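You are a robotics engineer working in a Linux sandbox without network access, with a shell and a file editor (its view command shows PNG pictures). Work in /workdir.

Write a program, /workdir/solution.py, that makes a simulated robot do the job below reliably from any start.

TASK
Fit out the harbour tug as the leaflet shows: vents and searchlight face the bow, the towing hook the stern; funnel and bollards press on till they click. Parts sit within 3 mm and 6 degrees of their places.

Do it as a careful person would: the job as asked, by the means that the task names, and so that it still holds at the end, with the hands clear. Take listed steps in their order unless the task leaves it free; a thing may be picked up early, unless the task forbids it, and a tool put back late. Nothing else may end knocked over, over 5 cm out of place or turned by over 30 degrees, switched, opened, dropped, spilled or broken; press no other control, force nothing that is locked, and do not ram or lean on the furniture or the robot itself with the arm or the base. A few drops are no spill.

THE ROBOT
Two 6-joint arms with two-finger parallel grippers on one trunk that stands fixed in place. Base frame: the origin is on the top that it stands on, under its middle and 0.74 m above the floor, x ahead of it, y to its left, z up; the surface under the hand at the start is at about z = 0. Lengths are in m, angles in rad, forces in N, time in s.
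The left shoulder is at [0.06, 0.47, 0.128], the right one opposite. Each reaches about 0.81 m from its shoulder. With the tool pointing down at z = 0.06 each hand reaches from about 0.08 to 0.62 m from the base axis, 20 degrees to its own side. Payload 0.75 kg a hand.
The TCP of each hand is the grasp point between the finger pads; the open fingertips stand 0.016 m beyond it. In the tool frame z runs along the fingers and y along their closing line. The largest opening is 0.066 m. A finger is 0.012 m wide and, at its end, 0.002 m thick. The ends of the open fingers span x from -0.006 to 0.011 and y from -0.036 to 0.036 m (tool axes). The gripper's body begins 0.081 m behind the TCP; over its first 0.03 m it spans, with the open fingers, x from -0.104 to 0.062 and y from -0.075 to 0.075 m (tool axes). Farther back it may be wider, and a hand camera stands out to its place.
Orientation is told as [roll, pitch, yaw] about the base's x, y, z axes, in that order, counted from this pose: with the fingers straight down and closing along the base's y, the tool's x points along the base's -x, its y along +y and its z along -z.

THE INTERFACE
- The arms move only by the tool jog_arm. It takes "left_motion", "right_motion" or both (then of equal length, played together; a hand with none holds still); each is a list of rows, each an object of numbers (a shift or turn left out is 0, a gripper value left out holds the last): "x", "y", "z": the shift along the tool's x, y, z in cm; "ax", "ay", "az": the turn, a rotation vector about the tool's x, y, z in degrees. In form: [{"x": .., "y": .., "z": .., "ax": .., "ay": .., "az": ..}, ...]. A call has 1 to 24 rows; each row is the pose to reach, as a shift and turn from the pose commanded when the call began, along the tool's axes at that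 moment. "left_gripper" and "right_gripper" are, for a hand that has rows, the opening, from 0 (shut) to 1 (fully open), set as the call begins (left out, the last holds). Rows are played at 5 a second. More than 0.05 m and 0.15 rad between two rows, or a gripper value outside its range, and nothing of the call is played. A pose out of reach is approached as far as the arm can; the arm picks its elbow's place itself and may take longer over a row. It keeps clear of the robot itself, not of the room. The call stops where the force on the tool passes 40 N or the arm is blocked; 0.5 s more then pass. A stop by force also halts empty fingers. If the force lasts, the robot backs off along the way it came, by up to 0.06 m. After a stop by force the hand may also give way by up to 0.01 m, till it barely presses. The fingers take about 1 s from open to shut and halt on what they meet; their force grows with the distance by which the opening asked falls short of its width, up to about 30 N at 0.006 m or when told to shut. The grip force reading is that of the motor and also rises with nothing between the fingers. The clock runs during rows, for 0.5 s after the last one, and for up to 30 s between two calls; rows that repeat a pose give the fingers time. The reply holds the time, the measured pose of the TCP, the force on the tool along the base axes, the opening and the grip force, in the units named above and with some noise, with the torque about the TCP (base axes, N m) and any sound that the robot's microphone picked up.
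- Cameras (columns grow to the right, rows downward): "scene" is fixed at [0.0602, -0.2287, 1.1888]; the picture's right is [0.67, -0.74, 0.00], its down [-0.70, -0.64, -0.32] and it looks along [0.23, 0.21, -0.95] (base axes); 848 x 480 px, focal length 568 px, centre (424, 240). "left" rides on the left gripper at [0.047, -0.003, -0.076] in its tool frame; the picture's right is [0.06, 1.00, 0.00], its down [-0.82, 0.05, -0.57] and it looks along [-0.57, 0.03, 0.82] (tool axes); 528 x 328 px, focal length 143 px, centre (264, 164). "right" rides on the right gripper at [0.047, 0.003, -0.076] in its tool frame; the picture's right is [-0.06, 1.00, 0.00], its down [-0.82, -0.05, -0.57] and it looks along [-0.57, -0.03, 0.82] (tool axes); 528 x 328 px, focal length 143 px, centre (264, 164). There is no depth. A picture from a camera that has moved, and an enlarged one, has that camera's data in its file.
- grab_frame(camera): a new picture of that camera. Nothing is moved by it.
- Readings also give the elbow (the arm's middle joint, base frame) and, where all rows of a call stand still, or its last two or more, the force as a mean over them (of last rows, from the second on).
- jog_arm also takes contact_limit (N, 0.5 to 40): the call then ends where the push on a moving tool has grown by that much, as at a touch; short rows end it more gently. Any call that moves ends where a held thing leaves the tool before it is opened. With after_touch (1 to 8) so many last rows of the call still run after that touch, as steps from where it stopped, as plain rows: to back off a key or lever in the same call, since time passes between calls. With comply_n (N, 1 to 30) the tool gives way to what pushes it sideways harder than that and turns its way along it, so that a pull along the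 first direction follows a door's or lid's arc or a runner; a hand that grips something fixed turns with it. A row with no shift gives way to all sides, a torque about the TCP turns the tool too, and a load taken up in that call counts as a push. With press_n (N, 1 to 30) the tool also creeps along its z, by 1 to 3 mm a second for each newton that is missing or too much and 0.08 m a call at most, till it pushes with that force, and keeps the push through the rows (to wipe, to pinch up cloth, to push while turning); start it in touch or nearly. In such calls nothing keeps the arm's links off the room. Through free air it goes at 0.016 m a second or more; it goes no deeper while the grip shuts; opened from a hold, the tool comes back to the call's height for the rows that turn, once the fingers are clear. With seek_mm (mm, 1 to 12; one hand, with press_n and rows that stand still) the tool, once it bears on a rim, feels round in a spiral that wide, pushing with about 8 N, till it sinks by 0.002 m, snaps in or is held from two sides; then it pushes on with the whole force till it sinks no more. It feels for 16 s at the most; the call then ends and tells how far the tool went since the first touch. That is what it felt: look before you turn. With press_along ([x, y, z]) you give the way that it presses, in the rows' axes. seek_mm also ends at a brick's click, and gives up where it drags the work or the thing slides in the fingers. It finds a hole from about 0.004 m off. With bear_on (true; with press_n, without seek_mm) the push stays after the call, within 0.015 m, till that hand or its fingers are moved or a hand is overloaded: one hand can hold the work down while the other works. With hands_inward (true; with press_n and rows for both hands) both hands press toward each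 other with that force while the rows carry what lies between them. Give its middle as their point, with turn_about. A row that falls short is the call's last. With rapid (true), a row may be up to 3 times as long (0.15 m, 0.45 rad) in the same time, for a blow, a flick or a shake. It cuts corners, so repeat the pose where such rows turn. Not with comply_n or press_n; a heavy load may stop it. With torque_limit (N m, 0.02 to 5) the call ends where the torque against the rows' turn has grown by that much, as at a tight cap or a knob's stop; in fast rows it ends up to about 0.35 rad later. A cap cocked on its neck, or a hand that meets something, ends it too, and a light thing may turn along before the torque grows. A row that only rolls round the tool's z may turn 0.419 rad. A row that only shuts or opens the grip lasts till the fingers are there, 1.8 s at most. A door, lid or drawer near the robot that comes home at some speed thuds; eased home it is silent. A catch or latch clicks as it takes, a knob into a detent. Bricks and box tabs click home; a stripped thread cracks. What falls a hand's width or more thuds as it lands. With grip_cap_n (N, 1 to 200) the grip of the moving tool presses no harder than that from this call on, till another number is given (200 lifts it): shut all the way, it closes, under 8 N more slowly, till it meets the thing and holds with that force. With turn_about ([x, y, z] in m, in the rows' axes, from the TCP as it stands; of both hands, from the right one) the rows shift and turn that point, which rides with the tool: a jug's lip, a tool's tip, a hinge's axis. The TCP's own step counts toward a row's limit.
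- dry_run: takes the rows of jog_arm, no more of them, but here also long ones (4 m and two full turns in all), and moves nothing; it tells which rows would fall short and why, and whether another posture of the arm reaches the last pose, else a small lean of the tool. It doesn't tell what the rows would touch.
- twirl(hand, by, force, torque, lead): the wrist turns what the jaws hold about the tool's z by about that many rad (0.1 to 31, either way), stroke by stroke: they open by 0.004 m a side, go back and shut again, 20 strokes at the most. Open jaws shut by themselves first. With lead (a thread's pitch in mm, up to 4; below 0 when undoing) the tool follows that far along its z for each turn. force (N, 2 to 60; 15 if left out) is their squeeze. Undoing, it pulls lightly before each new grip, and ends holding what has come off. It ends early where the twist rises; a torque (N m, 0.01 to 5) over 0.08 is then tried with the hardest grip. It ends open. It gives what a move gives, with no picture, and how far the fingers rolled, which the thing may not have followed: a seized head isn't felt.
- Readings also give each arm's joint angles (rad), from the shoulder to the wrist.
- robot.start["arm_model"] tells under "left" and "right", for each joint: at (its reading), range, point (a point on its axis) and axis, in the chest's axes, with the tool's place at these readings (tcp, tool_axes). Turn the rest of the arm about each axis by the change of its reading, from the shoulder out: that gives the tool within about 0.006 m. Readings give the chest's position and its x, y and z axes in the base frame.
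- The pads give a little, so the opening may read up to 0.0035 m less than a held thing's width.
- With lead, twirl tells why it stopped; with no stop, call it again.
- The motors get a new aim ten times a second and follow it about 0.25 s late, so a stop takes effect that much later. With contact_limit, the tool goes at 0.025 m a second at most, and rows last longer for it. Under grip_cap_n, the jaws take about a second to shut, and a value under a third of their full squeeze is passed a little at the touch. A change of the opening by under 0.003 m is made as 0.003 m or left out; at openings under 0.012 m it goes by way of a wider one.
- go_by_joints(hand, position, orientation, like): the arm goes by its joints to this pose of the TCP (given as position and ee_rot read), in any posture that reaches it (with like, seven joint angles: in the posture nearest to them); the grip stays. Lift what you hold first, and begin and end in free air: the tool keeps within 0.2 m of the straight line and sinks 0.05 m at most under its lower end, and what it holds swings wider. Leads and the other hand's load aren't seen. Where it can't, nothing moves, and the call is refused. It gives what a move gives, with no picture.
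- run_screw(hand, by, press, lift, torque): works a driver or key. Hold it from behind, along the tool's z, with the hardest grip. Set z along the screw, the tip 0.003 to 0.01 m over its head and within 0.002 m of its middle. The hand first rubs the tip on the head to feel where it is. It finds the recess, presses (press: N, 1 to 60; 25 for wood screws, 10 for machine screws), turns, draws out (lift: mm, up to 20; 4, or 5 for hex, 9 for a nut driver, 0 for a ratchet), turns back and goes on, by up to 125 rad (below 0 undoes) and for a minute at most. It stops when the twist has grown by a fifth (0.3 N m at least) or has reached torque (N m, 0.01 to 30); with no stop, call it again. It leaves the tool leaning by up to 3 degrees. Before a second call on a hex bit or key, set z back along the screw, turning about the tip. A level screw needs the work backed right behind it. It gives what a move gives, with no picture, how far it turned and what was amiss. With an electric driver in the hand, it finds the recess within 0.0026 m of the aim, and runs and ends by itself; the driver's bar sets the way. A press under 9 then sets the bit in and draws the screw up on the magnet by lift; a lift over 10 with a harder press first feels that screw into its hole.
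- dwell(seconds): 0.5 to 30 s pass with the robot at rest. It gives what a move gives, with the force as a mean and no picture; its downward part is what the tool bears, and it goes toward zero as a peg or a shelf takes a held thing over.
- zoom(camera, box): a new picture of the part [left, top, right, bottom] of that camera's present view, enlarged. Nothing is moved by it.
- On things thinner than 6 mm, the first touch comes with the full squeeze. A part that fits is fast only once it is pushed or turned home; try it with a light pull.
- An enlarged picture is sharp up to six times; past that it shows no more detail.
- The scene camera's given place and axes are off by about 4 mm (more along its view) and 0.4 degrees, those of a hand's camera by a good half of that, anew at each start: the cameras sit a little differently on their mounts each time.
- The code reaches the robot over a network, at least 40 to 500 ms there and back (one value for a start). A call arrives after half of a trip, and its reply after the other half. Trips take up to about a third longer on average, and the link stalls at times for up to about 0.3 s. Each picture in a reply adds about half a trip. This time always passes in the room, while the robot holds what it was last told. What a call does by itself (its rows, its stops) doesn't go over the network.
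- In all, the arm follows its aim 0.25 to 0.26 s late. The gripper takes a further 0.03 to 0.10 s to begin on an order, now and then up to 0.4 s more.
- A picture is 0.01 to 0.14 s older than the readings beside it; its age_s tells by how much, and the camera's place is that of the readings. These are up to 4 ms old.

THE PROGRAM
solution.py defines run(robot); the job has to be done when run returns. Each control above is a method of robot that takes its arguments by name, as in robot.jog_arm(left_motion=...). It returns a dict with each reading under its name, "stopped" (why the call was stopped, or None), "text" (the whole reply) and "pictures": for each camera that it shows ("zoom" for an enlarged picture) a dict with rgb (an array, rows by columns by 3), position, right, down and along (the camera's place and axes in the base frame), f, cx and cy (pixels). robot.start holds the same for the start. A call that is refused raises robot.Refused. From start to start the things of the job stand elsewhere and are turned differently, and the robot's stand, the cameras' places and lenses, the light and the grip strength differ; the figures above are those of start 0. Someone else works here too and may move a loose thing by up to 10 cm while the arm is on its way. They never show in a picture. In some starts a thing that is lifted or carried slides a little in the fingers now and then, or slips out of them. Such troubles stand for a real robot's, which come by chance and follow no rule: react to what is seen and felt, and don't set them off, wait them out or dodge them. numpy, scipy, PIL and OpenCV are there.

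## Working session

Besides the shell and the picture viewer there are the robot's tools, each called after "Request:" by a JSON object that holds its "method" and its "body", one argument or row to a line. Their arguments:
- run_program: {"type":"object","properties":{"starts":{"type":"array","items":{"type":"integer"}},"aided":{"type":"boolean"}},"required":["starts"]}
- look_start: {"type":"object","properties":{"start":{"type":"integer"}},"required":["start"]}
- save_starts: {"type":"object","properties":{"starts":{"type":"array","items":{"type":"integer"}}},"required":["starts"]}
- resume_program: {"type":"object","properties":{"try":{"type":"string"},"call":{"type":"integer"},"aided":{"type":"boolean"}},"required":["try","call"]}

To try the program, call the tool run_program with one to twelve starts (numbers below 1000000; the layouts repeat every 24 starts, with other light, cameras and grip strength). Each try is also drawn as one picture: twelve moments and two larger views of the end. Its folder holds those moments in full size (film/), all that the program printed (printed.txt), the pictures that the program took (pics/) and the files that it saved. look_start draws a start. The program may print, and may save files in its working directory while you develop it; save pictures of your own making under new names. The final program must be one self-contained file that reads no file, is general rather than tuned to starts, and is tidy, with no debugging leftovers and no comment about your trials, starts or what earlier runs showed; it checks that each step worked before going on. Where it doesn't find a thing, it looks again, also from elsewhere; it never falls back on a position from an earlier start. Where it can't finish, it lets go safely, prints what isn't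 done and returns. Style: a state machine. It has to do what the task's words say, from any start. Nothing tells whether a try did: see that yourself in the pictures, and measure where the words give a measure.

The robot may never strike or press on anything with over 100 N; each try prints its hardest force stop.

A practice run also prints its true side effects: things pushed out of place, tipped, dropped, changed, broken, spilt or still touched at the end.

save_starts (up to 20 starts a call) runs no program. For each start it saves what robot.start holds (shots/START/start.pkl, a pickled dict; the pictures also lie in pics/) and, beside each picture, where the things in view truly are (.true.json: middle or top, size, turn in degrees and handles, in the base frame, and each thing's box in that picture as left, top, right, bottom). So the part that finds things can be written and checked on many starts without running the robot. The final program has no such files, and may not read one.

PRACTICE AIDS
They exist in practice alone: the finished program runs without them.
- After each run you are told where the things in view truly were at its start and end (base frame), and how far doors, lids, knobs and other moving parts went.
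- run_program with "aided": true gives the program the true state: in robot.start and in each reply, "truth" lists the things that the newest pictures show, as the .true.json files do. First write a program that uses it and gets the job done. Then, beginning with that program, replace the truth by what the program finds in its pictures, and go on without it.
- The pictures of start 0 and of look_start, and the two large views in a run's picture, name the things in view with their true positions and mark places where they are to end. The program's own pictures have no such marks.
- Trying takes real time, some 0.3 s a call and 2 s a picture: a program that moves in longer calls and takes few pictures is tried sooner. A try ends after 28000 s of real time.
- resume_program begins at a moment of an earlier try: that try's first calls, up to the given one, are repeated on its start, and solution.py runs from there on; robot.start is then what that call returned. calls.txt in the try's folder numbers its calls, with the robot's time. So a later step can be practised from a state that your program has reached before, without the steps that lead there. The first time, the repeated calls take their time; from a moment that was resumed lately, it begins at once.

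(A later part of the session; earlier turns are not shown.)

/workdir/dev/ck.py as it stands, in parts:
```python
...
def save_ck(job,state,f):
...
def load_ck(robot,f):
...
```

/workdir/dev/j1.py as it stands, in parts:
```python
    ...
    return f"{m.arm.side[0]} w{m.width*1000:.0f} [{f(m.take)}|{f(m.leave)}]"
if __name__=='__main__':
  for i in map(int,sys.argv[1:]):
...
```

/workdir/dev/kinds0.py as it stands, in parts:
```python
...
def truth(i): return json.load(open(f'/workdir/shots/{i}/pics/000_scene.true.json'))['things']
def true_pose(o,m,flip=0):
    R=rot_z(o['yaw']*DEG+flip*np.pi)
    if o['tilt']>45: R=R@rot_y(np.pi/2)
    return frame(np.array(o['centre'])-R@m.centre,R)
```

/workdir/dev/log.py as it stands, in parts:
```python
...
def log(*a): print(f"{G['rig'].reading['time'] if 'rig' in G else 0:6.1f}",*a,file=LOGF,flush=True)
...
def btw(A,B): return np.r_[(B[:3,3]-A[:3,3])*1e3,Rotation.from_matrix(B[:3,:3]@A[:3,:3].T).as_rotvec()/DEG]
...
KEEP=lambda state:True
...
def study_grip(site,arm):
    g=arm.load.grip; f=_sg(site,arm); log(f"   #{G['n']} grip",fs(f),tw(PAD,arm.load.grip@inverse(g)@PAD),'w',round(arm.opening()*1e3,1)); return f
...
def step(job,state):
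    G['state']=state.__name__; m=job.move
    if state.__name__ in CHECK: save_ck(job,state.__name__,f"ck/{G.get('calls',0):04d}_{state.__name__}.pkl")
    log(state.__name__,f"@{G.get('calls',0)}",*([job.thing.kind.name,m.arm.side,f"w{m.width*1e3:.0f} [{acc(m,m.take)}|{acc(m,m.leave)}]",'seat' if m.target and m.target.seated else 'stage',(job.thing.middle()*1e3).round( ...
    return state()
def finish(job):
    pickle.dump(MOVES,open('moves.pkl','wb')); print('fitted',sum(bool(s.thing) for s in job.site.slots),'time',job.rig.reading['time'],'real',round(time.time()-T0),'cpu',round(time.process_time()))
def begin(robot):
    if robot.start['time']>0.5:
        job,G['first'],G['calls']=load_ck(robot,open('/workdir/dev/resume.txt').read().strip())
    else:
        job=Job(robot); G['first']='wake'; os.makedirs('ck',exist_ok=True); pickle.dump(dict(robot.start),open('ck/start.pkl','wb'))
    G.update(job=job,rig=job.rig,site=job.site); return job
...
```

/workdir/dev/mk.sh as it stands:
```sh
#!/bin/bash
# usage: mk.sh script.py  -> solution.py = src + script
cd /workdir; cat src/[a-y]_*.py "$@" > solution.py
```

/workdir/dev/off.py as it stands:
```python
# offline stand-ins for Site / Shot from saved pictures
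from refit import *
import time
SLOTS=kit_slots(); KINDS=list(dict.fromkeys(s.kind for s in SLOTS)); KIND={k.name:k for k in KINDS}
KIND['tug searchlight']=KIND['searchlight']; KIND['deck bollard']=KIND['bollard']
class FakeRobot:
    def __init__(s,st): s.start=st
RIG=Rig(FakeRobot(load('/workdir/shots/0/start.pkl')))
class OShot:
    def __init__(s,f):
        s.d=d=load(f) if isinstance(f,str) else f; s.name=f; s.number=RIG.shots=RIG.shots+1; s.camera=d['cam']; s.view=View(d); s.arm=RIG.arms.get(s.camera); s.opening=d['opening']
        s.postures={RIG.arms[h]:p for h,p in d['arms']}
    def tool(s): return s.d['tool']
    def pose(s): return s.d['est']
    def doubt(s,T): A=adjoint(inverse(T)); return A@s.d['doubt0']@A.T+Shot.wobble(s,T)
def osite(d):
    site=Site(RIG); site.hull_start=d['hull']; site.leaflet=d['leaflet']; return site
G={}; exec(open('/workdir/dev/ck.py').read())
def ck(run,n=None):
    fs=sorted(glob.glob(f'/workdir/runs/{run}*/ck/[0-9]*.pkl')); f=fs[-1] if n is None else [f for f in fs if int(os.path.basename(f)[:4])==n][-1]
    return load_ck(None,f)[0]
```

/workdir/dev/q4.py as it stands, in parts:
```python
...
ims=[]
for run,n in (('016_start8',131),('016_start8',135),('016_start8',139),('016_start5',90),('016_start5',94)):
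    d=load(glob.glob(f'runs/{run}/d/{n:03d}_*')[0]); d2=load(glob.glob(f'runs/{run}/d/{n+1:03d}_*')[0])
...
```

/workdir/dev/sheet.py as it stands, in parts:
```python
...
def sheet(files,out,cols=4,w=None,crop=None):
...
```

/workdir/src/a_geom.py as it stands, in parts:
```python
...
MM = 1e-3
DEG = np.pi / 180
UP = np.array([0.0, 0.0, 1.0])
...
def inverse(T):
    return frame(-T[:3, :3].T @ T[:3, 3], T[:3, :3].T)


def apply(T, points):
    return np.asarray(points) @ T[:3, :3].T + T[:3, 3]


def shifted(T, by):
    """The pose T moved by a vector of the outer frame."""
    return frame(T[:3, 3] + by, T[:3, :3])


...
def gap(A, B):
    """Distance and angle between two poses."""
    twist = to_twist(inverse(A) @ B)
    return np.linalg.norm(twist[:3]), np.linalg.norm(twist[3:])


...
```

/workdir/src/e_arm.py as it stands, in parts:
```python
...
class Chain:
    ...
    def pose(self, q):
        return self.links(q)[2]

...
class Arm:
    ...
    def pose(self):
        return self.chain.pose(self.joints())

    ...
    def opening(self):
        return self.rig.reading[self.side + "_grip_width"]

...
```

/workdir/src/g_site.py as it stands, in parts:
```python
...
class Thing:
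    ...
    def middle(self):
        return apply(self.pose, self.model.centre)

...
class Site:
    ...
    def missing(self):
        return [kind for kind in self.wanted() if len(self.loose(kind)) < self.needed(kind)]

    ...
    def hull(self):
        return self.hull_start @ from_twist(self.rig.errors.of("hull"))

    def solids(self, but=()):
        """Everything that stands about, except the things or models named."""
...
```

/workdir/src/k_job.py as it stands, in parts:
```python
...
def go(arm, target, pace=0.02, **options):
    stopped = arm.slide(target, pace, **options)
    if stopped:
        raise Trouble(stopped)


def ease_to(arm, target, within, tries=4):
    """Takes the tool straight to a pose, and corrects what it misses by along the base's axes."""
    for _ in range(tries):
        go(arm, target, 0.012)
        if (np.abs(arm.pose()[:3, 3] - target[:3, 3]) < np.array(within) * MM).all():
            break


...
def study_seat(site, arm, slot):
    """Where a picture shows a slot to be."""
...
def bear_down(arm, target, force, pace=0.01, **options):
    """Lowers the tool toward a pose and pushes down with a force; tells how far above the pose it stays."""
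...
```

View /workdir/t1.png

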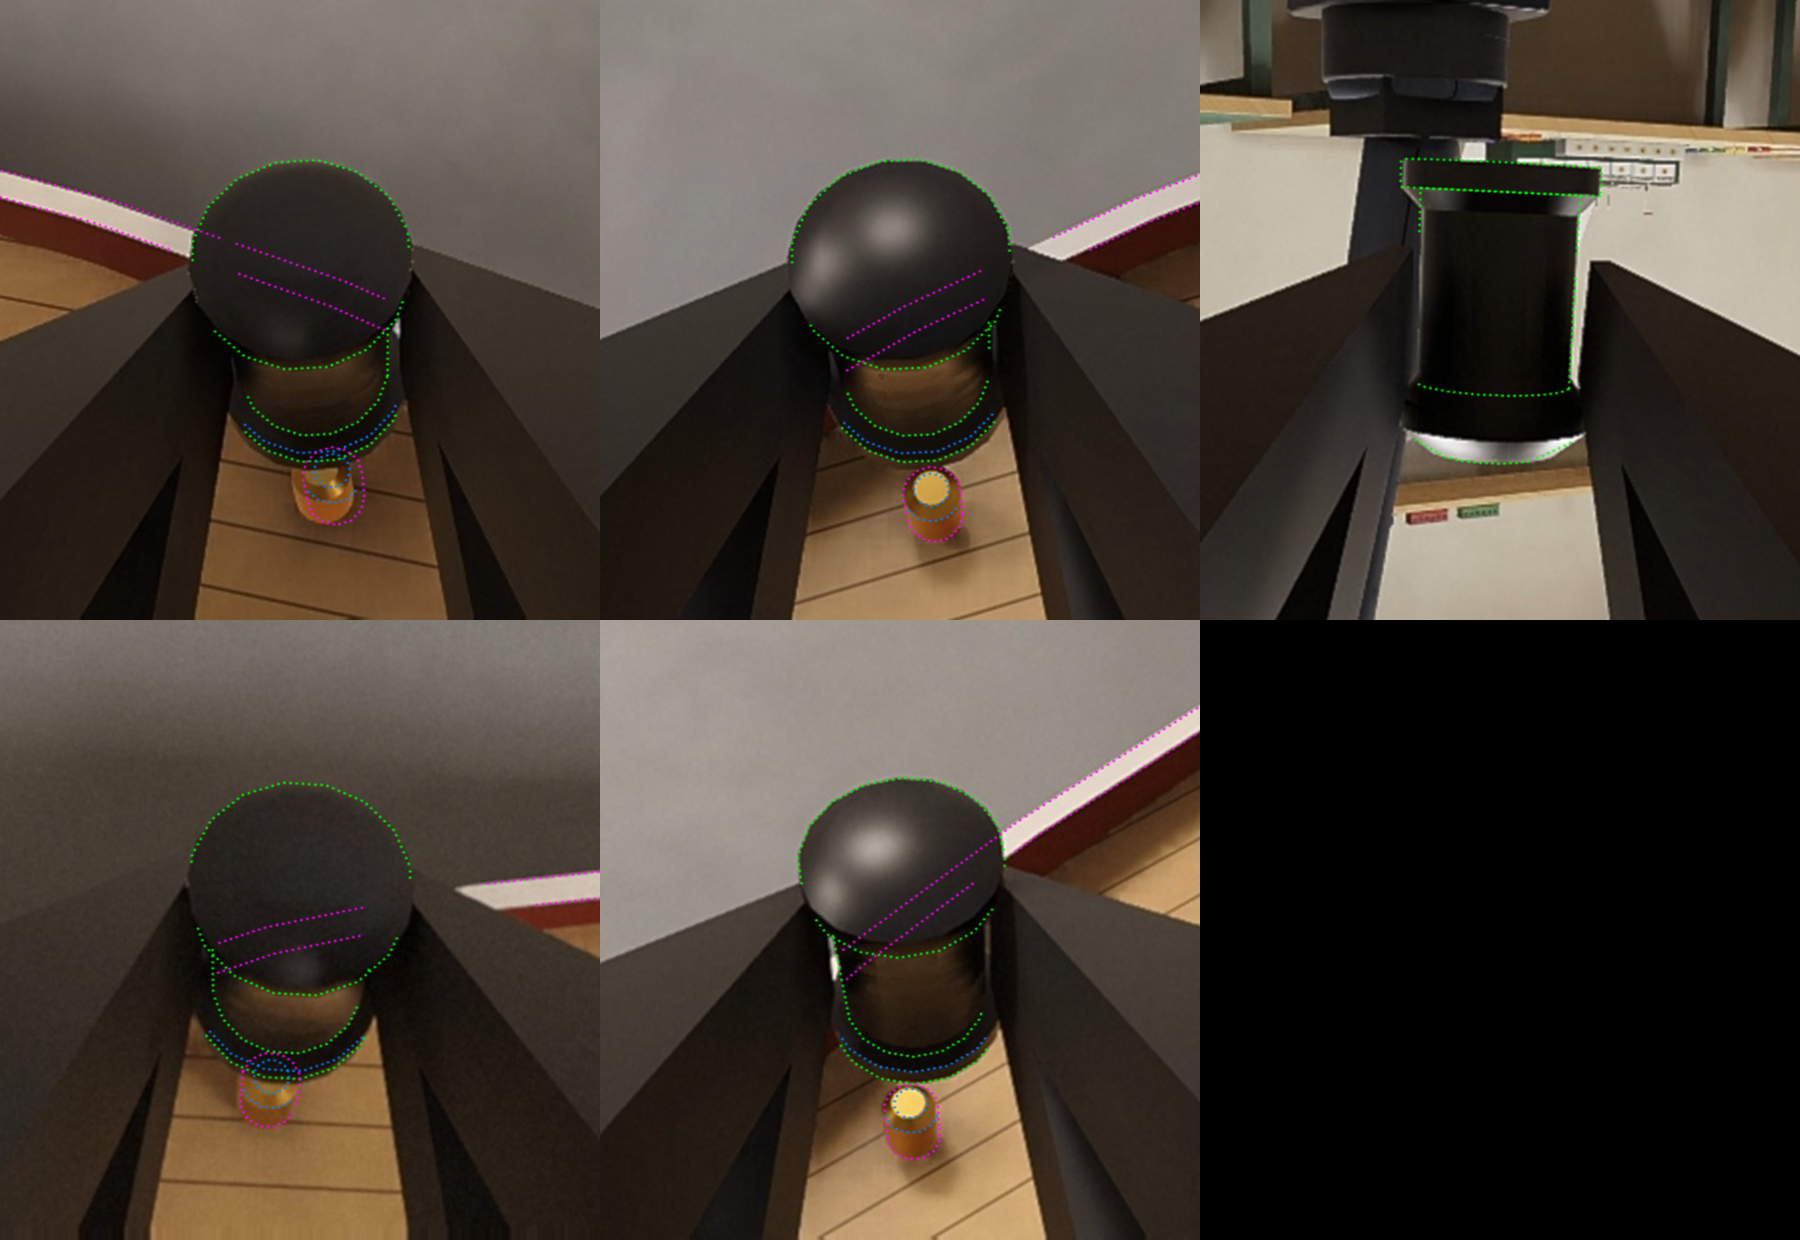

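```bash
cd /workdir && cat > dev/rG.py <<'E'
def run(robot):
    job=begin(robot); G['state']='x'; site,thing,arm=job.site,job.thing,job.move.arm; KEEP=lambda s:False
    study_grip(site,arm); seat=study_seat(site,arm,job.slot)@job.turn; rng=np.random.default_rng(1); e=thing.kind.entry
    def at(): return btw(seat,arm.pose()@thing.grip)
    for k in range(36):
        tool=seat@inverse(thing.grip); off=rng.uniform(-2.4,2.4,2)*MM
        ease_to(arm,shifted(tool,np.r_[off,e+.003]),(1,1,1.5),2); a=at()
        bear_down(arm,shifted(tool,np.r_[off,e-.003]),1.5,.004); b=at(); f=arm.rig.reading[arm.side+'_force']
        bear_down(arm,shifted(tool,np.r_[off,.002]),1.5,.004); c=at()
        log('PECK',off*1e3,a[:3],b[:3],c[:3],f[2],arm.rig.reading[arm.side+'_force'][2])
        go(arm,shifted(arm.pose(),(e+.004-c[2]*MM)*UP))
        if k%4==3: study_grip(site,arm)
        if arm.opening()<.01: break
E
dev/mk.sh dev/log.py dev/rG.py
```

```text
(no output)
```

Request:
{"method": "resume_program", "body": {
  "try": "016_start8",
  "call": 273
}}

```text
start 8: the program ran to its end; ended at 554 s after 177 calls; force stops 0; side effects: tugboat bollard is still touched; picture: runs/020_start8/film.png
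truly, at the start (base frame, m): ballast weight middle [0.078, -0.078, 0.011], turned -67.0 degrees; drive motor middle [0.517, 0.038, 0.014], turned 159.0 degrees; battery pack middle [0.26, -0.082, 0.013], turned -123.0 degrees; radio receiver middle [0.239, -0.001, 0.011], turned -52.0 degrees; engine casing middle [0.395, 0.362, 0.023], turned -102.0 degrees; cowl vent middle [0.224, 0.292, 0.021], turned -137.0 degrees; cowl vent middle [0.477, 0.158, 0.021], turned 157.0 degrees; deckhouse middle [0.49, -0.063, 0.025], turned 17.0 degrees; wheelhouse middle [0.414, -0.364, 0.02], turned 37.0 degrees; wheelhouse roof middle [0.32, -0.336, 0.01], turned 136.0 degrees; tug searchlight middle [0.21, -0.194, 0.013], turned -75.0 degrees; mast middle [0.454, -0.223, 0.065], turned 89.0 degrees; anchor winch middle [0.145, -0.266, 0.015], turned -90.0 degrees; towing post middle [0.145, 0.146, 0.014], turned 61.0 degrees; lifeboat middle [0.481, 0.299, 0.013], turned -106.0 degrees; funnel middle [0.254, 0.166, 0.016], turned 2.0 degrees
truly, at the end (base frame, m): engine casing middle [0.37, 0.058, 0.096], turned -90.0 degrees; cowl vent middle [0.224, 0.292, 0.021], turned -137.0 degrees; cowl vent middle [0.477, 0.158, 0.021], turned 157.0 degrees; deckhouse middle [0.37, -0.043, 0.089], turned -90.0 degrees; wheelhouse middle [0.414, -0.364, 0.02], turned 37.0 degrees; wheelhouse roof middle [0.32, -0.336, 0.01], turned 136.0 degrees; tug searchlight middle [0.21, -0.194, 0.013], turned -75.0 degrees; mast middle [0.454, -0.223, 0.065], turned 89.0 degrees; anchor winch middle [0.145, -0.266, 0.015], turned -90.0 degrees; towing post middle [0.145, 0.146, 0.014], turned 61.0 degrees; lifeboat middle [0.481, 0.299, 0.013], turned -106.0 degrees; funnel middle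 [0.254, 0.166, 0.016], turned 2.0 degrees; deck bollard middle [0.196, 0.006, 0.008], turned -80.0 degrees; deck bollard middle [0.409, -0.121, 0.103], turned -157.0 degrees; deck bollard middle [0.167, -0.093, 0.008], turned -61.0 degrees; leaflet middle [0.678, 0.01, 0.133], turned -86.0 degrees
```

```bash
cd /workdir; grep -v " move \|bear" runs/020_start8/log.txt | cut -c1-130
```

```text
 362.7    #131 grip sup0.64 n189 tint0.43 sh0.97 s34 [-0.  -0.4  0.5  0.5  1.4  0.2] w 13.4
 362.7    #132 hull surprise [ 0.3  0.4  0.2  0.2 -0.1 -0.1] rest [-0.   0.1  0.   0.  -0.  -0. ]
 367.6 PECK [0.1 2.2] [-0.7  4.  11.6] [-0.5  3.2  6.2] [0.1 3.6 6. ] 6.4 10.3
 372.4 PECK [-1.7  2.2] [-1.4  1.5 10.4] [-1.   1.6  6.1] [-0.5  3.1  5.9] 7.3 9.0
 377.9 PECK [-0.9 -0.4] [-0.9 -1.5  9.8] [-0.4  0.6  6.2] [0.6 1.3 5.9] 5.5 10.4
 382.6 PECK [ 1.6 -0.4] [ 1.3  0.2 10.3] [ 1.5 -0.4  6.1] [2.8 0.6 5.8] 9.1 8.2
 383.8    #133 grip sup0.63 n185 tint0.35 sh0.96 s28 [-0.   0.4 -0.1 -0.5 -5.5 -0.7] w 13.2
 388.7 PECK [ 0.2 -2.3] [ 0.6 -3.6 10.5] [ 1.  -2.9  5.8] [ 1.2 -1.6  5.7] 6.9 7.9
 393.0 PECK [1.2 0.2] [ 1.1 -0.3 10.9] [1.3 0.8 4.9] [1.4 1.3 1.7] 4.9 5.1
 398.0 PECK [-0.8  1.4] [-1.1  0.5 11. ] [-0.1  1.7  4.5] [0.1 1.8 4.5] 6.8 9.5
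 403.6 PECK [-0.9 -0.2] [-1.7  0.7 11.4] [-1.3 -0.1  5.3] [0.  0.8 2.7] 7.7 2.8
 405.0    #134 grip sup0.67 n179 tint0.42 sh0.97 s35 [ 0.3 -0.1  0.5  0.1  1.4 -0.6] w 13.2
 409.1 PECK [-1.8 -0.5] [-1.5  0.6 10.5] [-1.7 -0.3  5.1] [-1.3  0.1  5.1] 8.9 8.6
 414.5 PECK [-1.4 -1.1] [-2.  -0.1 11.5] [-1.5 -0.8  5.3] [-1.2 -0.6  5.4] 5.8 9.0
 419.3 PECK [ 1.2 -1.1] [ 1.6 -0.2 11.5] [1.3 0.9 4.3] [0.8 0.9 0.1] 4.2 5.0
 423.9 PECK [-0.1  2.3] [0.2 2.7 9.8] [0.6 2.5 5.4] [1.3 3.4 5.5] 8.0 11.0
 424.9    #135 grip sup0.64 n176 tint0.40 sh0.96 s31 [-0.3 -0.1  1.1  0.4 -0.5 -0. ] w 13.2
 429.0 PECK [2.2 1.1] [ 1.5  0.4 10.6] [1.9 1.3 1.1] [2.1 1.8 1.4] 3.7 -3.5
 434.4 PECK [ 0.2 -1.1] [ 1.  -0.4 12.1] [ 0.  -2.6  4.8] [1.8 0.8 4. ] 6.4 4.9
 439.6 PECK [-1.6  2.3] [-2.   2.  10.5] [-2.2  1.9  4.3] [-1.7  2.7  4.6] 4.8 8.8
 444.9 PECK [ 0.1 -1.8] [ 0.1 -2.4 11.6] [ 0.2 -1.1  4.7] [ 0.2 -1.   4.6] 5.4 7.5
 445.9    #136 grip sup0.65 n182 tint0.41 sh0.96 s33 [-0.3 -0.  -0.  -0.   0.3 -0.2] w 13.4
 450.6 PECK [0.6 1.3] [ 1.2  2.  11.9] [-0.2  1.8  4.5] [0.1 1.7 4.1] 4.8 5.3
 455.1 PECK [0.5 2. ] [ 0.   2.6 12.2] [0.7 3.  4.4] [1.9 4.2 4.8] 6.8 10.5
 460.7 PECK [-2.2  0.1] [-1.9 -0.3 10.2] [-2.1  0.4  4.3] [-1.8  0.6  4.3] 6.8 9.3
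 465.3 PECK [-0.2 -2.1] [-1.1 -2.5 10.4] [-0.3 -2.6  4.5] [ 0.2 -2.1  4.5] 6.6 9.8
 466.4    #137 grip sup0.62 n185 tint0.39 sh0.96 s30 [-0.  -0.  -0.   0.  -0.  -0.1] w 13.4
 471.0 PECK [0.7 1.7] [ 0.3  1.  10.2] [0.6 1.6 3.6] [1.2 1.4 1. ] 5.9 3.5
 476.9 PECK [ 0.4 -1.2] [ 0.1 -1.  11.1] [-0.2 -1.9  4.4] [ 0.5 -1.5  4.6] 6.2 8.2
 482.4 PECK [1.6 0. ] [1.  0.2 9.6] [1.2 0.5 3.2] [0.8 0.8 1.1] 4.9 4.6
 486.9 PECK [0.1 1.2] [ 0.8  1.5 11.2] [-0.2  1.7  4.3] [-0.2  1.6  4.2] 6.4 8.0
 488.0    #138 grip sup0.67 n185 tint0.68 sh0.94 s50 [ 0.6  0.  -1.5  1.4 10.1  1.2] w 13.4
 493.1 PECK [-1.7  1.5] [-0.9  2.6 12.2] [-1.7  2.1  6.2] [-0.9  2.9  6.1] 8.2 10.6
 499.3 PECK [0.9 1.4] [ 1.4  0.8 11.6] [0.4 0.9 2.1] [0.4 0.8 2. ] 3.5 2.8
 503.8 PECK [-1.5  1.5] [-2.2  2.  11.7] [-1.6  2.3  6.1] [-1.1  2.8  6.1] 8.0 10.1
 509.7 PECK [-1.5 -2. ] [-2.5  0.2 11.1] [-2.1 -2.4  6. ] [-1.5 -1.6  5.9] 10.2 8.4
 510.7    #139 grip sup0.68 n192 tint0.56 sh0.93 s45 [ 0.2  0.1 -0.3  0.3 -0.5 -0.4] w 13.4
 514.7 PECK [1.7 1.7] [ 1.4  1.8 12. ] [0.2 0.6 3.3] [ 0.4  0.9 -0.4] 5.3 2.7
 520.0 PECK [ 1.8 -0.1] [ 0.3 -0.6  9.4] [1.4 0.4 5.1] [ 1.2  0.6 -0.1] 7.9 6.9
 524.8 PECK [-1.1 -2.4] [-0.4 -2.7 11.8] [-0.7 -1.7  6.6] [-0.3 -1.4  6.5] 7.4 10.8
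 529.4 PECK [0.7 1.1] [0.7 0.2 9.6] [0.8 2.1 6.1] [1.3 2.1 5.6] 8.5 9.7
 530.4    #140 grip sup0.66 n192 tint0.50 sh0.95 s40 [-0.1  0.  -0.1  0.2 -1.2 -0.4] w 13.4
 535.1 PECK [ 1.6 -1. ] [ 2.  -0.9 10.9] [ 1.7 -0.6  6.4] [ 2.9 -0.1  6.2] 8.7 11.1
 541.0 PECK [-1.4  0.7] [-1.1 -0.2 10.6] [-1.9  0.9  6.6] [-1.6  1.6  6.2] 7.8 9.2
 547.4 PECK [1.5 2.2] [ 0.1  3.4 10.5] [2.4 2.7 6. ] [2.9 3.  6. ] 7.2 9.4
 553.0 PECK [-1.7 -0.1] [-0.8  0.3 11.8] [-0.8  0.6  6.3] [-0.3  1.2  6.3] 10.0 11.2
 554.0    #141 grip sup0.64 n190 tint0.42 sh0.96 s33 [ 0.   0.1 -0.3 -0.  -1.6 -0.4] w 13.4
```

```bash
cd /workdir
cat > dev/rS.py <<'E'
def run(robot):
    job=begin(robot); state=getattr(job,G['first']); n=0
    try:
        while state and n<220 and state.__name__!='choose': state=step(job,state); n+=1
    except Exception: log(traceback.format_exc()); print(traceback.format_exc()[-300:])
    save_ck(job,'choose',f"ck/{G['calls']:04d}_choose.pkl"); print(len(job.site.things),[k.name for k in job.site.missing()],[t.kind.name for t in job.site.things if not t.sure]); finish(job)
E
dev/mk.sh dev/log.py dev/rS.py
```

```text
(no output)
```

Request:
{"method": "run_program", "body": {
  "starts": [1,2,3,4,6,7,9,10,11]
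}}

```text
start 1: the program ran to its end; ended at 163 s after 121 calls; force stops 0; side effects: none; picture: runs/021_start1/film.png
truly, at the start (base frame, m): ballast weight middle [0.21, 0.341, 0.011], turned 164.0 degrees; drive motor middle [0.057, 0.148, 0.014], turned 134.0 degrees; battery pack middle [0.483, 0.123, 0.013], turned 29.0 degrees; radio receiver middle [0.287, 0.1, 0.011], turned -126.0 degrees; engine casing middle [0.414, 0.354, 0.023], turned 121.0 degrees; cowl vent middle [0.264, 0.341, 0.021], turned -173.0 degrees; cowl vent middle [0.099, 0.348, 0.021], turned 92.0 degrees; deckhouse middle [0.345, -0.263, 0.025], turned -85.0 degrees; wheelhouse middle [0.208, -0.11, 0.02], turned -124.0 degrees; wheelhouse roof middle [0.179, -0.309, 0.01], turned 26.0 degrees; tug searchlight middle [0.22, -0.022, 0.013], turned 93.0 degrees; mast middle [0.552, -0.3, 0.065], turned 1.0 degrees; anchor winch middle [0.429, -0.186, 0.015], turned 47.0 degrees; towing post middle [0.496, -0.016, 0.014], turned -146.0 degrees; lifeboat middle [0.228, 0.248, 0.013], turned 137.0 degrees; funnel middle [0.489, 0.043, 0.016], turned 155.0 degrees
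truly, at the end (base frame, m): ballast weight middle [0.21, 0.341, 0.011], turned 164.0 degrees; drive motor middle [0.057, 0.148, 0.014], turned 134.0 degrees; battery pack middle [0.483, 0.123, 0.013], turned 29.0 degrees; radio receiver middle [0.287, 0.1, 0.011], turned -126.0 degrees; engine casing middle [0.414, 0.354, 0.023], turned 121.0 degrees; cowl vent middle [0.264, 0.341, 0.021], turned -173.0 degrees; cowl vent middle [0.099, 0.348, 0.021], turned 92.0 degrees; deckhouse middle [0.345, -0.263, 0.025], turned -85.0 degrees; wheelhouse middle [0.208, -0.11, 0.02], turned -124.0 degrees; wheelhouse roof middle [0.179, -0.309, 0.01], turned 26.0 degrees; tug searchlight middle [0.22, -0.022, 0.013], turned 93.0 degrees; mast middle [0.552, -0.3, 0.065], turned 1.0 degrees; anchor winch middle [0.429, -0.186, 0.015], turned 47.0 degrees; towing post middle [0.496, -0.016, 0.014], turned -146.0 degrees; lifeboat middle [0.228, 0.248, 0.013], turned 137.0 degrees; funnel middle [0.489, 0.043, 0.016], turned 155.0 degrees
20 [] ['mast']
fitted 0 time 161.8 real 220 cpu 38

start 2: the program ran to its end; ended at 180 s after 152 calls; force stops 0; side effects: none; picture: runs/021_start2/film.png
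truly, at the start (base frame, m): ballast weight middle [0.125, -0.012, 0.011], turned 100.0 degrees; drive motor middle [0.274, 0.407, 0.014], turned 7.0 degrees; battery pack middle [0.496, -0.105, 0.013], turned 117.0 degrees; radio receiver middle [0.167, -0.349, 0.011], turned 153.0 degrees; engine casing middle [0.463, 0.346, 0.023], turned -39.0 degrees; cowl vent middle [0.491, 0.14, 0.021], turned -39.0 degrees; cowl vent middle [0.495, 0.21, 0.021], turned 157.0 degrees; deckhouse middle [0.493, 0.005, 0.025], turned -13.0 degrees; wheelhouse middle [0.259, -0.357, 0.02], turned -151.0 degrees; wheelhouse roof middle [0.211, -0.203, 0.01], turned 91.0 degrees; tug searchlight middle [0.203, -0.097, 0.013], turned 109.0 degrees; mast middle [0.448, -0.222, 0.065], turned -137.0 degrees; anchor winch middle [0.094, -0.159, 0.015], turned -4.0 degrees; towing post middle [0.154, 0.321, 0.014], turned 54.0 degrees; lifeboat middle [0.2, -0.045, 0.013], turned -150.0 degrees; funnel middle [0.252, 0.264, 0.016], turned 148.0 degrees
truly, at the end (base frame, m): ballast weight middle [0.125, -0.012, 0.011], turned 100.0 degrees; drive motor middle [0.274, 0.407, 0.014], turned 7.0 degrees; battery pack middle [0.496, -0.105, 0.013], turned 117.0 degrees; radio receiver middle [0.167, -0.349, 0.011], turned 153.0 degrees; engine casing middle [0.463, 0.346, 0.023], turned -39.0 degrees; cowl vent middle [0.491, 0.14, 0.021], turned -39.0 degrees; cowl vent middle [0.495, 0.21, 0.021], turned 157.0 degrees; deckhouse middle [0.493, 0.005, 0.025], turned -13.0 degrees; wheelhouse middle [0.259, -0.357, 0.02], turned -151.0 degrees; wheelhouse roof middle [0.211, -0.203, 0.01], turned 91.0 degrees; tug searchlight middle [0.203, -0.097, 0.013], turned 109.0 degrees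; mast middle [0.448, -0.222, 0.065], turned -137.0 degrees; anchor winch middle [0.094, -0.159, 0.015], turned -4.0 degrees; towing post middle [0.154, 0.321, 0.014], turned 54.0 degrees; lifeboat middle [0.2, -0.045, 0.013], turned -150.0 degrees; funnel middle [0.252, 0.264, 0.016], turned 148.0 degrees
20 [] ['searchlight']
fitted 0 time 174.8 real 249 cpu 50

start 3: the program ran to its end; ended at 112 s after 89 calls; force stops 0; side effects: none; picture: runs/021_start3/film.png
truly, at the start (base frame, m): ballast weight middle [0.126, -0.041, 0.011], turned 2.0 degrees; drive motor middle [0.334, 0.391, 0.014], turned -112.0 degrees; battery pack middle [0.254, -0.283, 0.013], turned -47.0 degrees; radio receiver middle [0.207, 0.166, 0.011], turned -1.0 degrees; engine casing middle [0.133, 0.069, 0.023], turned 71.0 degrees; cowl vent middle [0.271, 0.173, 0.021], turned 54.0 degrees; cowl vent middle [0.39, 0.397, 0.021], turned -38.0 degrees; deckhouse middle [0.567, -0.317, 0.025], turned 107.0 degrees; wheelhouse middle [0.124, -0.124, 0.02], turned 12.0 degrees; wheelhouse roof middle [0.254, -0.036, 0.01], turned 88.0 degrees; tug searchlight middle [0.491, -0.192, 0.013], turned -92.0 degrees; mast middle [0.365, -0.206, 0.065], turned -151.0 degrees; anchor winch middle [0.504, -0.14, 0.015], turned 140.0 degrees; towing post middle [0.27, 0.126, 0.014], turned -21.0 degrees; lifeboat middle [0.09, 0.341, 0.013], turned 33.0 degrees; funnel middle [0.477, 0.124, 0.016], turned 153.0 degrees
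truly, at the end (base frame, m): ballast weight middle [0.126, -0.041, 0.011], turned 2.0 degrees; drive motor middle [0.334, 0.391, 0.014], turned -112.0 degrees; battery pack middle [0.254, -0.283, 0.013], turned -47.0 degrees; radio receiver middle [0.207, 0.166, 0.011], turned -1.0 degrees; engine casing middle [0.133, 0.069, 0.023], turned 71.0 degrees; cowl vent middle [0.271, 0.173, 0.021], turned 54.0 degrees; cowl vent middle [0.39, 0.397, 0.021], turned -38.0 degrees; deckhouse middle [0.567, -0.317, 0.025], turned 107.0 degrees; wheelhouse middle [0.124, -0.124, 0.02], turned 12.0 degrees; wheelhouse roof middle [0.254, -0.036, 0.01], turned 88.0 degrees; tug searchlight middle [0.491, -0.192, 0.013], turned -92.0 degrees; mast middle [0.365, -0.206, 0.065], turned -151.0 degrees; anchor winch middle [0.504, -0.14, 0.015], turned 140.0 degrees; towing post middle [0.27, 0.126, 0.014], turned -21.0 degrees; lifeboat middle [0.09, 0.341, 0.013], turned 33.0 degrees; funnel middle [0.477, 0.124, 0.016], turned 153.0 degrees
20 [] []
fitted 0 time 111.4 real 171 cpu 30

start 4: the program ran to its end; ended at 117 s after 123 calls; force stops 0; side effects: none; picture: runs/021_start4/film.png
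truly, at the start (base frame, m): ballast weight middle [0.394, 0.202, 0.011], turned 71.0 degrees; drive motor middle [0.277, 0.121, 0.014], turned -36.0 degrees; battery pack middle [0.467, -0.208, 0.013], turned 88.0 degrees; radio receiver middle [0.094, -0.175, 0.011], turned -145.0 degrees; engine casing middle [0.073, 0.104, 0.023], turned 171.0 degrees; cowl vent middle [0.445, 0.191, 0.021], turned 67.0 degrees; deckhouse middle [0.121, -0.029, 0.025], turned -27.0 degrees; wheelhouse middle [0.435, -0.307, 0.02], turned -98.0 degrees; wheelhouse roof middle [0.582, -0.312, 0.01], turned 170.0 degrees; tug searchlight middle [0.421, -0.412, 0.013], turned -96.0 degrees; mast middle [0.336, -0.325, 0.065], turned 173.0 degrees; anchor winch middle [0.235, -0.12, 0.015], turned -180.0 degrees; towing post middle [0.193, 0.183, 0.014], turned 68.0 degrees; lifeboat middle [0.272, 0.333, 0.013], turned 82.0 degrees; funnel middle [0.467, 0.263, 0.016], turned 43.0 degrees; deck bollard middle [0.07, 0.224, 0.008], turned 112.0 degrees
truly, at the end (base frame, m): ballast weight middle [0.394, 0.202, 0.011], turned 71.0 degrees; drive motor middle [0.277, 0.121, 0.014], turned -36.0 degrees; battery pack middle [0.467, -0.208, 0.013], turned 88.0 degrees; radio receiver middle [0.094, -0.175, 0.011], turned -145.0 degrees; engine casing middle [0.073, 0.104, 0.023], turned 171.0 degrees; cowl vent middle [0.469, 0.05, 0.021], turned 103.0 degrees; cowl vent middle [0.445, 0.191, 0.021], turned 67.0 degrees; deckhouse middle [0.121, -0.029, 0.025], turned -27.0 degrees; wheelhouse middle [0.435, -0.307, 0.02], turned -98.0 degrees; wheelhouse roof middle [0.582, -0.312, 0.01], turned 170.0 degrees; tug searchlight middle [0.421, -0.412, 0.013], turned -96.0 degrees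; mast middle [0.336, -0.325, 0.065], turned 173.0 degrees; anchor winch middle [0.235, -0.12, 0.015], turned -180.0 degrees; towing post middle [0.193, 0.183, 0.014], turned 68.0 degrees; lifeboat middle [0.272, 0.333, 0.013], turned 82.0 degrees; funnel middle [0.467, 0.263, 0.016], turned 43.0 degrees
20 [] []
fitted 0 time 111.8 real 193 cpu 39

start 6: the program ran to its end; ended at 147 s after 91 calls; force stops 0; side effects: none; picture: runs/021_start6/film.png
truly, at the start (base frame, m): ballast weight middle [0.128, 0.272, 0.011], turned 76.0 degrees; drive motor middle [0.168, -0.005, 0.014], turned 3.0 degrees; battery pack middle [0.443, -0.191, 0.013], turned 131.0 degrees; radio receiver middle [0.249, 0.21, 0.011], turned -141.0 degrees; engine casing middle [0.259, 0.353, 0.023], turned -167.0 degrees; cowl vent middle [0.429, 0.235, 0.021], turned -15.0 degrees; cowl vent middle [0.082, -0.01, 0.021], turned -39.0 degrees; deckhouse middle [0.47, -0.329, 0.025], turned -35.0 degrees; wheelhouse middle [0.436, -0.081, 0.02], turned -172.0 degrees; wheelhouse roof middle [-0.022, -0.203, 0.01], turned -76.0 degrees; tug searchlight middle [0.19, 0.045, 0.013], turned 6.0 degrees; mast middle [0.249, -0.269, 0.065], turned 14.0 degrees; anchor winch middle [0.13, -0.242, 0.015], turned -169.0 degrees; towing post middle [0.238, -0.124, 0.014], turned 102.0 degrees; lifeboat middle [0.179, 0.16, 0.013], turned 139.0 degrees; funnel middle [0.431, 0.125, 0.016], turned 2.0 degrees
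truly, at the end (base frame, m): ballast weight middle [0.128, 0.272, 0.011], turned 76.0 degrees; drive motor middle [0.168, -0.005, 0.014], turned 3.0 degrees; battery pack middle [0.443, -0.191, 0.013], turned 131.0 degrees; radio receiver middle [0.249, 0.21, 0.011], turned -141.0 degrees; engine casing middle [0.259, 0.353, 0.023], turned -167.0 degrees; cowl vent middle [0.429, 0.235, 0.021], turned -15.0 degrees; cowl vent middle [0.082, -0.01, 0.021], turned -39.0 degrees; deckhouse middle [0.47, -0.329, 0.025], turned -35.0 degrees; wheelhouse middle [0.436, -0.081, 0.02], turned -172.0 degrees; wheelhouse roof middle [-0.022, -0.203, 0.01], turned -76.0 degrees; tug searchlight middle [0.19, 0.045, 0.013], turned 6.0 degrees; mast middle [0.249, -0.269, 0.065], turned 14.0 degrees; anchor winch middle [0.13, -0.242, 0.015], turned -169.0 degrees; towing post middle [0.238, -0.124, 0.014], turned 102.0 degrees; lifeboat middle [0.179, 0.16, 0.013], turned 139.0 degrees; funnel middle [0.431, 0.125, 0.016], turned 2.0 degrees
20 [] []
fitted 0 time 145.5 real 182 cpu 31

start 7: the program ran to its end; ended at 152 s after 157 calls; force stops 0; side effects: none; picture: runs/021_start7/film.png
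truly, at the start (base frame, m): ballast weight middle [0.14, 0.234, 0.011], turned -35.0 degrees; drive motor middle [0.337, 0.423, 0.014], turned 7.0 degrees; battery pack middle [0.12, -0.15, 0.013], turned -154.0 degrees; radio receiver middle [0.088, -0.243, 0.011], turned 82.0 degrees; engine casing middle [0.286, 0.304, 0.023], turned 73.0 degrees; cowl vent middle [0.026, 0.187, 0.021], turned -28.0 degrees; cowl vent middle [0.155, 0.334, 0.021], turned -108.0 degrees; deckhouse middle [0.3, -0.248, 0.025], turned 72.0 degrees; wheelhouse middle [0.164, 0.004, 0.02], turned -56.0 degrees; wheelhouse roof middle [0.412, -0.036, 0.01], turned 115.0 degrees; tug searchlight middle [0.399, -0.243, 0.013], turned 29.0 degrees; mast middle [0.358, 0.039, 0.065], turned 44.0 degrees; anchor winch middle [0.169, -0.225, 0.015], turned 126.0 degrees; towing post middle [0.166, 0.069, 0.014], turned -125.0 degrees; lifeboat middle [0.401, 0.187, 0.013], turned 93.0 degrees; funnel middle [0.214, 0.445, 0.016], turned 0.0 degrees
truly, at the end (base frame, m): ballast weight middle [0.14, 0.234, 0.011], turned -35.0 degrees; drive motor middle [0.337, 0.423, 0.014], turned 7.0 degrees; battery pack middle [0.12, -0.15, 0.013], turned -154.0 degrees; radio receiver middle [0.088, -0.243, 0.011], turned 82.0 degrees; engine casing middle [0.286, 0.304, 0.023], turned 73.0 degrees; cowl vent middle [0.026, 0.187, 0.021], turned -28.0 degrees; cowl vent middle [0.155, 0.334, 0.021], turned -108.0 degrees; deckhouse middle [0.3, -0.248, 0.025], turned 72.0 degrees; wheelhouse middle [0.164, 0.004, 0.02], turned -56.0 degrees; wheelhouse roof middle [0.412, -0.036, 0.01], turned 115.0 degrees; tug searchlight middle [0.399, -0.243, 0.013], turned 29.0 degrees; mast middle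 [0.358, 0.039, 0.065], turned 44.0 degrees; anchor winch middle [0.169, -0.225, 0.015], turned 126.0 degrees; towing post middle [0.166, 0.069, 0.014], turned -125.0 degrees; lifeboat middle [0.401, 0.187, 0.013], turned 93.0 degrees; funnel middle [0.214, 0.445, 0.016], turned 0.0 degrees
20 [] ['bollard']
fitted 0 time 151.8 real 233 cpu 43

start 9: the program ran to its end; ended at 122 s after 92 calls; force stops 0; side effects: none; picture: runs/021_start9/film.png
truly, at the start (base frame, m): ballast weight middle [0.233, -0.091, 0.011], turned -155.0 degrees; drive motor middle [0.397, 0.235, 0.014], turned -105.0 degrees; battery pack middle [0.189, 0.028, 0.013], turned 9.0 degrees; radio receiver middle [0.122, -0.064, 0.011], turned -125.0 degrees; engine casing middle [0.368, 0.398, 0.023], turned -41.0 degrees; cowl vent middle [0.498, 0.075, 0.021], turned 110.0 degrees; cowl vent middle [0.184, 0.128, 0.021], turned 65.0 degrees; deckhouse middle [0.425, -0.357, 0.025], turned -4.0 degrees; wheelhouse middle [0.265, 0.132, 0.02], turned -19.0 degrees; wheelhouse roof middle [0.07, -0.236, 0.01], turned 145.0 degrees; tug searchlight middle [0.324, -0.34, 0.013], turned -78.0 degrees; anchor winch middle [0.236, -0.251, 0.015], turned 91.0 degrees; towing post middle [0.485, -0.103, 0.014], turned 162.0 degrees; lifeboat middle [0.269, 0.322, 0.013], turned 7.0 degrees; funnel middle [0.223, 0.395, 0.016], turned 127.0 degrees; deck bollard middle [0.296, -0.188, 0.008], turned -33.0 degrees
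truly, at the end (base frame, m): ballast weight middle [0.233, -0.091, 0.011], turned -155.0 degrees; drive motor middle [0.397, 0.235, 0.014], turned -105.0 degrees; battery pack middle [0.189, 0.028, 0.013], turned 9.0 degrees; radio receiver middle [0.122, -0.064, 0.011], turned -125.0 degrees; engine casing middle [0.368, 0.398, 0.023], turned -41.0 degrees; cowl vent middle [0.498, 0.075, 0.021], turned 110.0 degrees; cowl vent middle [0.184, 0.128, 0.021], turned 65.0 degrees; deckhouse middle [0.425, -0.357, 0.025], turned -4.0 degrees; wheelhouse middle [0.265, 0.132, 0.02], turned -19.0 degrees; wheelhouse roof middle [0.07, -0.236, 0.01], turned 145.0 degrees; tug searchlight middle [0.324, -0.34, 0.013], turned -78.0 degrees; mast middle [0.44, -0.288, 0.065], turned -69.0 degrees; anchor winch middle [0.236, -0.251, 0.015], turned 91.0 degrees; towing post middle [0.485, -0.103, 0.014], turned 162.0 degrees; lifeboat middle [0.269, 0.322, 0.013], turned 7.0 degrees; funnel middle [0.223, 0.395, 0.016], turned 127.0 degrees
20 [] []
fitted 0 time 119.3 real 174 cpu 33

start 10: the program ran to its end; ended at 171 s after 101 calls; force stops 0; side effects: none; picture: runs/021_start10/film.png
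truly, at the start (base frame, m): ballast weight middle [0.122, 0.011, 0.011], turned 130.0 degrees; drive motor middle [0.206, 0.201, 0.014], turned -110.0 degrees; battery pack middle [0.093, -0.172, 0.013], turned 50.0 degrees; radio receiver middle [0.16, -0.061, 0.011], turned -42.0 degrees; engine casing middle [0.313, 0.321, 0.023], turned -89.0 degrees; cowl vent middle [0.105, 0.18, 0.021], turned -71.0 degrees; cowl vent middle [0.213, 0.265, 0.021], turned 139.0 degrees; deckhouse middle [0.214, -0.239, 0.025], turned -124.0 degrees; wheelhouse middle [0.421, -0.064, 0.02], turned 150.0 degrees; wheelhouse roof middle [0.536, -0.248, 0.01], turned 172.0 degrees; tug searchlight middle [0.168, -0.118, 0.013], turned 102.0 degrees; mast middle [0.42, 0.024, 0.065], turned -14.0 degrees; anchor winch middle [0.026, -0.119, 0.015], turned -161.0 degrees; towing post middle [0.377, 0.132, 0.014], turned -53.0 degrees; lifeboat middle [-0.007, 0.177, 0.013], turned -156.0 degrees; funnel middle [0.367, 0.056, 0.016], turned -90.0 degrees
truly, at the end (base frame, m): ballast weight middle [0.122, 0.011, 0.011], turned 130.0 degrees; drive motor middle [0.206, 0.201, 0.014], turned -110.0 degrees; battery pack middle [0.093, -0.172, 0.013], turned 50.0 degrees; radio receiver middle [0.16, -0.061, 0.011], turned -42.0 degrees; engine casing middle [0.313, 0.321, 0.023], turned -89.0 degrees; cowl vent middle [0.105, 0.18, 0.021], turned -71.0 degrees; cowl vent middle [0.213, 0.265, 0.021], turned 139.0 degrees; deckhouse middle [0.214, -0.239, 0.025], turned -124.0 degrees; wheelhouse middle [0.421, -0.064, 0.02], turned 150.0 degrees; wheelhouse roof middle [0.536, -0.248, 0.01], turned 172.0 degrees; tug searchlight middle [0.168, -0.118, 0.013], turned 102.0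 degrees; mast middle [0.42, 0.024, 0.065], turned -14.0 degrees; anchor winch middle [0.026, -0.119, 0.015], turned -161.0 degrees; towing post middle [0.377, 0.132, 0.014], turned -53.0 degrees; lifeboat middle [-0.007, 0.177, 0.013], turned -156.0 degrees; funnel middle [0.367, 0.056, 0.016], turned -90.0 degrees
20 [] []
fitted 0 time 169.9 real 213 cpu 35

start 11: the program ran to its end; ended at 116 s after 93 calls; force stops 0; side effects: none; picture: runs/021_start11/film.png
truly, at the start (base frame, m): ballast weight middle [0.226, 0.144, 0.011], turned -83.0 degrees; drive motor middle [0.439, 0.121, 0.014], turned -177.0 degrees; battery pack middle [0.053, -0.095, 0.013], turned -173.0 degrees; radio receiver middle [0.252, -0.448, 0.011], turned -39.0 degrees; engine casing middle [0.204, 0.275, 0.023], turned 63.0 degrees; cowl vent middle [0.207, -0.143, 0.021], turned -63.0 degrees; cowl vent middle [0.201, 0.03, 0.021], turned -102.0 degrees; deckhouse middle [0.369, -0.358, 0.025], turned 168.0 degrees; wheelhouse middle [0.142, -0.302, 0.02], turned -101.0 degrees; wheelhouse roof middle [-0.051, -0.285, 0.01], turned -112.0 degrees; tug searchlight middle [0.232, -0.015, 0.013], turned -134.0 degrees; mast middle [0.44, -0.249, 0.065], turned -149.0 degrees; anchor winch middle [0.195, -0.201, 0.015], turned 111.0 degrees; towing post middle [0.153, -0.03, 0.014], turned -40.0 degrees; lifeboat middle [0.426, -0.001, 0.013], turned 0.0 degrees; funnel middle [0.331, 0.233, 0.016], turned 8.0 degrees
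truly, at the end (base frame, m): ballast weight middle [0.226, 0.144, 0.011], turned -83.0 degrees; drive motor middle [0.439, 0.121, 0.014], turned -177.0 degrees; battery pack middle [0.053, -0.095, 0.013], turned -173.0 degrees; radio receiver middle [0.252, -0.448, 0.011], turned -39.0 degrees; engine casing middle [0.204, 0.275, 0.023], turned 63.0 degrees; cowl vent middle [0.207, -0.143, 0.021], turned -63.0 degrees; cowl vent middle [0.201, 0.03, 0.021], turned -102.0 degrees; deckhouse middle [0.369, -0.358, 0.025], turned 168.0 degrees; wheelhouse middle [0.142, -0.302, 0.02], turned -101.0 degrees; wheelhouse roof middle [-0.051, -0.285, 0.01], turned -112.0 degrees; tug searchlight middle [0.232, -0.015, 0.013], turned -134.0 degrees; mast middle [0.44, -0.249, 0.065], turned -149.0 degrees; anchor winch middle [0.195, -0.201, 0.015], turned 111.0 degrees; towing post middle [0.153, -0.03, 0.014], turned -40.0 degrees; lifeboat middle [0.426, -0.001, 0.013], turned 0.0 degrees; funnel middle [0.331, 0.233, 0.016], turned 8.0 degrees
20 [] []
fitted 0 time 115.8 real 180 cpu 34
```

```bash
cd /workdir && cat dev/kinds0.py && cat > dev/plan_view.py <<'E'
from off import *
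RUNS={0:('016_start0',),5:('016_start5',),8:('016_start8',)}
def first(i):
    fs=sorted(glob.glob(f'/workdir/runs/{"016" if i in (0,5,8) else "021"}_start{i}/ck/*_choose.pkl')); return load_ck(None,fs[0])[0]
def draw(site,S=600,mark=()):
    im=np.full((int(.8*S),int(1.0*S),3),235,np.uint8); px=lambda p:np.int32(np.c_[(.5-p[:,1])*S,(.72-p[:,0])*S])
    for s,T in site.solids(site.things):
        cv2.polylines(im,[cv2.convexHull(px(apply(T,s.corners)))],True,(150,150,150))
    for t in site.things:
        for s in t.model.solids: cv2.polylines(im,[cv2.convexHull(px(apply(t.pose,s.corners)))],True,(0,0,255) if t in mark else (90,0,0))
        cv2.putText(im,t.kind.name.split()[-1][:4],tuple(map(int,px(t.middle()[None])[0]+[6,-6])),0,.33,(0,110,0))
    return im
if __name__=='__main__':
    ims=[]
    for i in range(12):
        job=first(i); site=job.site; E=[]
        for o in truth(i):
            if o['name'] not in KIND: continue
            k=KIND[o['name']]; T=true_pose(o,k.model); t=min([t for t in site.things if t.kind.name==k.name],key=lambda t:np.linalg.norm(t.middle()-o['centre']))
            d=(t.middle()-o['centre'])*1e3; a=min(gap(T,t.pose@e)[1] for e in k.equals)/DEG; E.append(d)
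            if a>5 or np.linalg.norm(d)>9: print(i,k.name,d.round(1),round(a,1),t.sure)
        print(i,'hull',site.hull()[:2,3].round(3),'mean',np.mean(E,0).round(1),'sd',np.std(E,0).round(1))
        im=draw(site); cv2.putText(im,str(i),(5,20),0,.7,(0,0,0),2); ims.append(im)
    sheet(ims,'t1.png',3)
E
python3 dev/plan_view.py
```

```text
import json
BUILD={'ballast weight':ballast_weight,'battery pack':battery_pack,'radio receiver':radio_receiver,'drive motor':drive_motor,'engine casing':engine_casing,'deckhouse':deckhouse,'wheelhouse':wheelhouse,'wheelhouse roof':wheelhouse_roof,'tug searchlight':searchlight,'mast':mast,'anchor winch':anchor_winch,'towing post':towing_post,'lifeboat':lifeboat,'funnel':funnel,'cowl vent':cowl_vent,'deck bollard':bollard}
MODELS={k:b() for k,b in BUILD.items()}
def truth(i): return json.load(open(f'/workdir/shots/{i}/pics/000_scene.true.json'))['things']
def true_pose(o,m,flip=0):
    R=rot_z(o['yaw']*DEG+flip*np.pi)
    if o['tilt']>45: R=R@rot_y(np.pi/2)
    return frame(np.array(o['centre'])-R@m.centre,R)
0 cowl vent [-0.8 -4.9  0.4] 14.2 True
0 wheelhouse [ 1.8 -9.7  0. ] 0.7 True
0 hull [0.372 0.055] mean [ 1.5 -4.1  0. ] sd [0.9 1.6 0.8]
1 hull [0.369 0.059] mean [-2.1  0.7  0.2] sd [2.  1.  1.4]
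2 radio receiver [9.3 1.8 1.1] 0.2 True
2 wheelhouse [9.1 2.  1. ] 0.1 True
2 hull [0.377 0.06 ] mean [ 7.   2.6 -0.1] sd [1.2 1.5 1. ]
3 hull [0.369 0.059] mean [-0.8  0.8  0. ] sd [1.2 0.9 0.7]
4 hull [ 0.373 -0.038] mean [ 2.2  3.1 -0.5] sd [1.4 1.  0.9]
5 hull [ 0.321 -0.043] mean [ 0.9 -0.5  1.1] sd [1.  1.4 2.2]
6 hull [0.318 0.008] mean [-1.5 -0.3  0.3] sd [0.7 1.1 1.1]
7 hull [0.271 0.059] mean [ 0.5  0.3 -0.5] sd [1.3 1.7 1. ]
8 hull [0.366 0.011] mean [-4.2  2.6 -0.2] sd [1.9 0.8 0.9]
9 bollard [-1.7  3.  -0.8] 178.9 True
9 hull [0.368 0.009] mean [-1.5  0.5  0.1] sd [1.6 1.4 0.9]
10 hull [0.272 0.009] mean [1.2 1.1 0.7] sd [0.7 0.4 1.2]
11 hull [ 0.318 -0.091] mean [-2.1  0.5 -0.4] sd [0.6 0.5 0.8]
```

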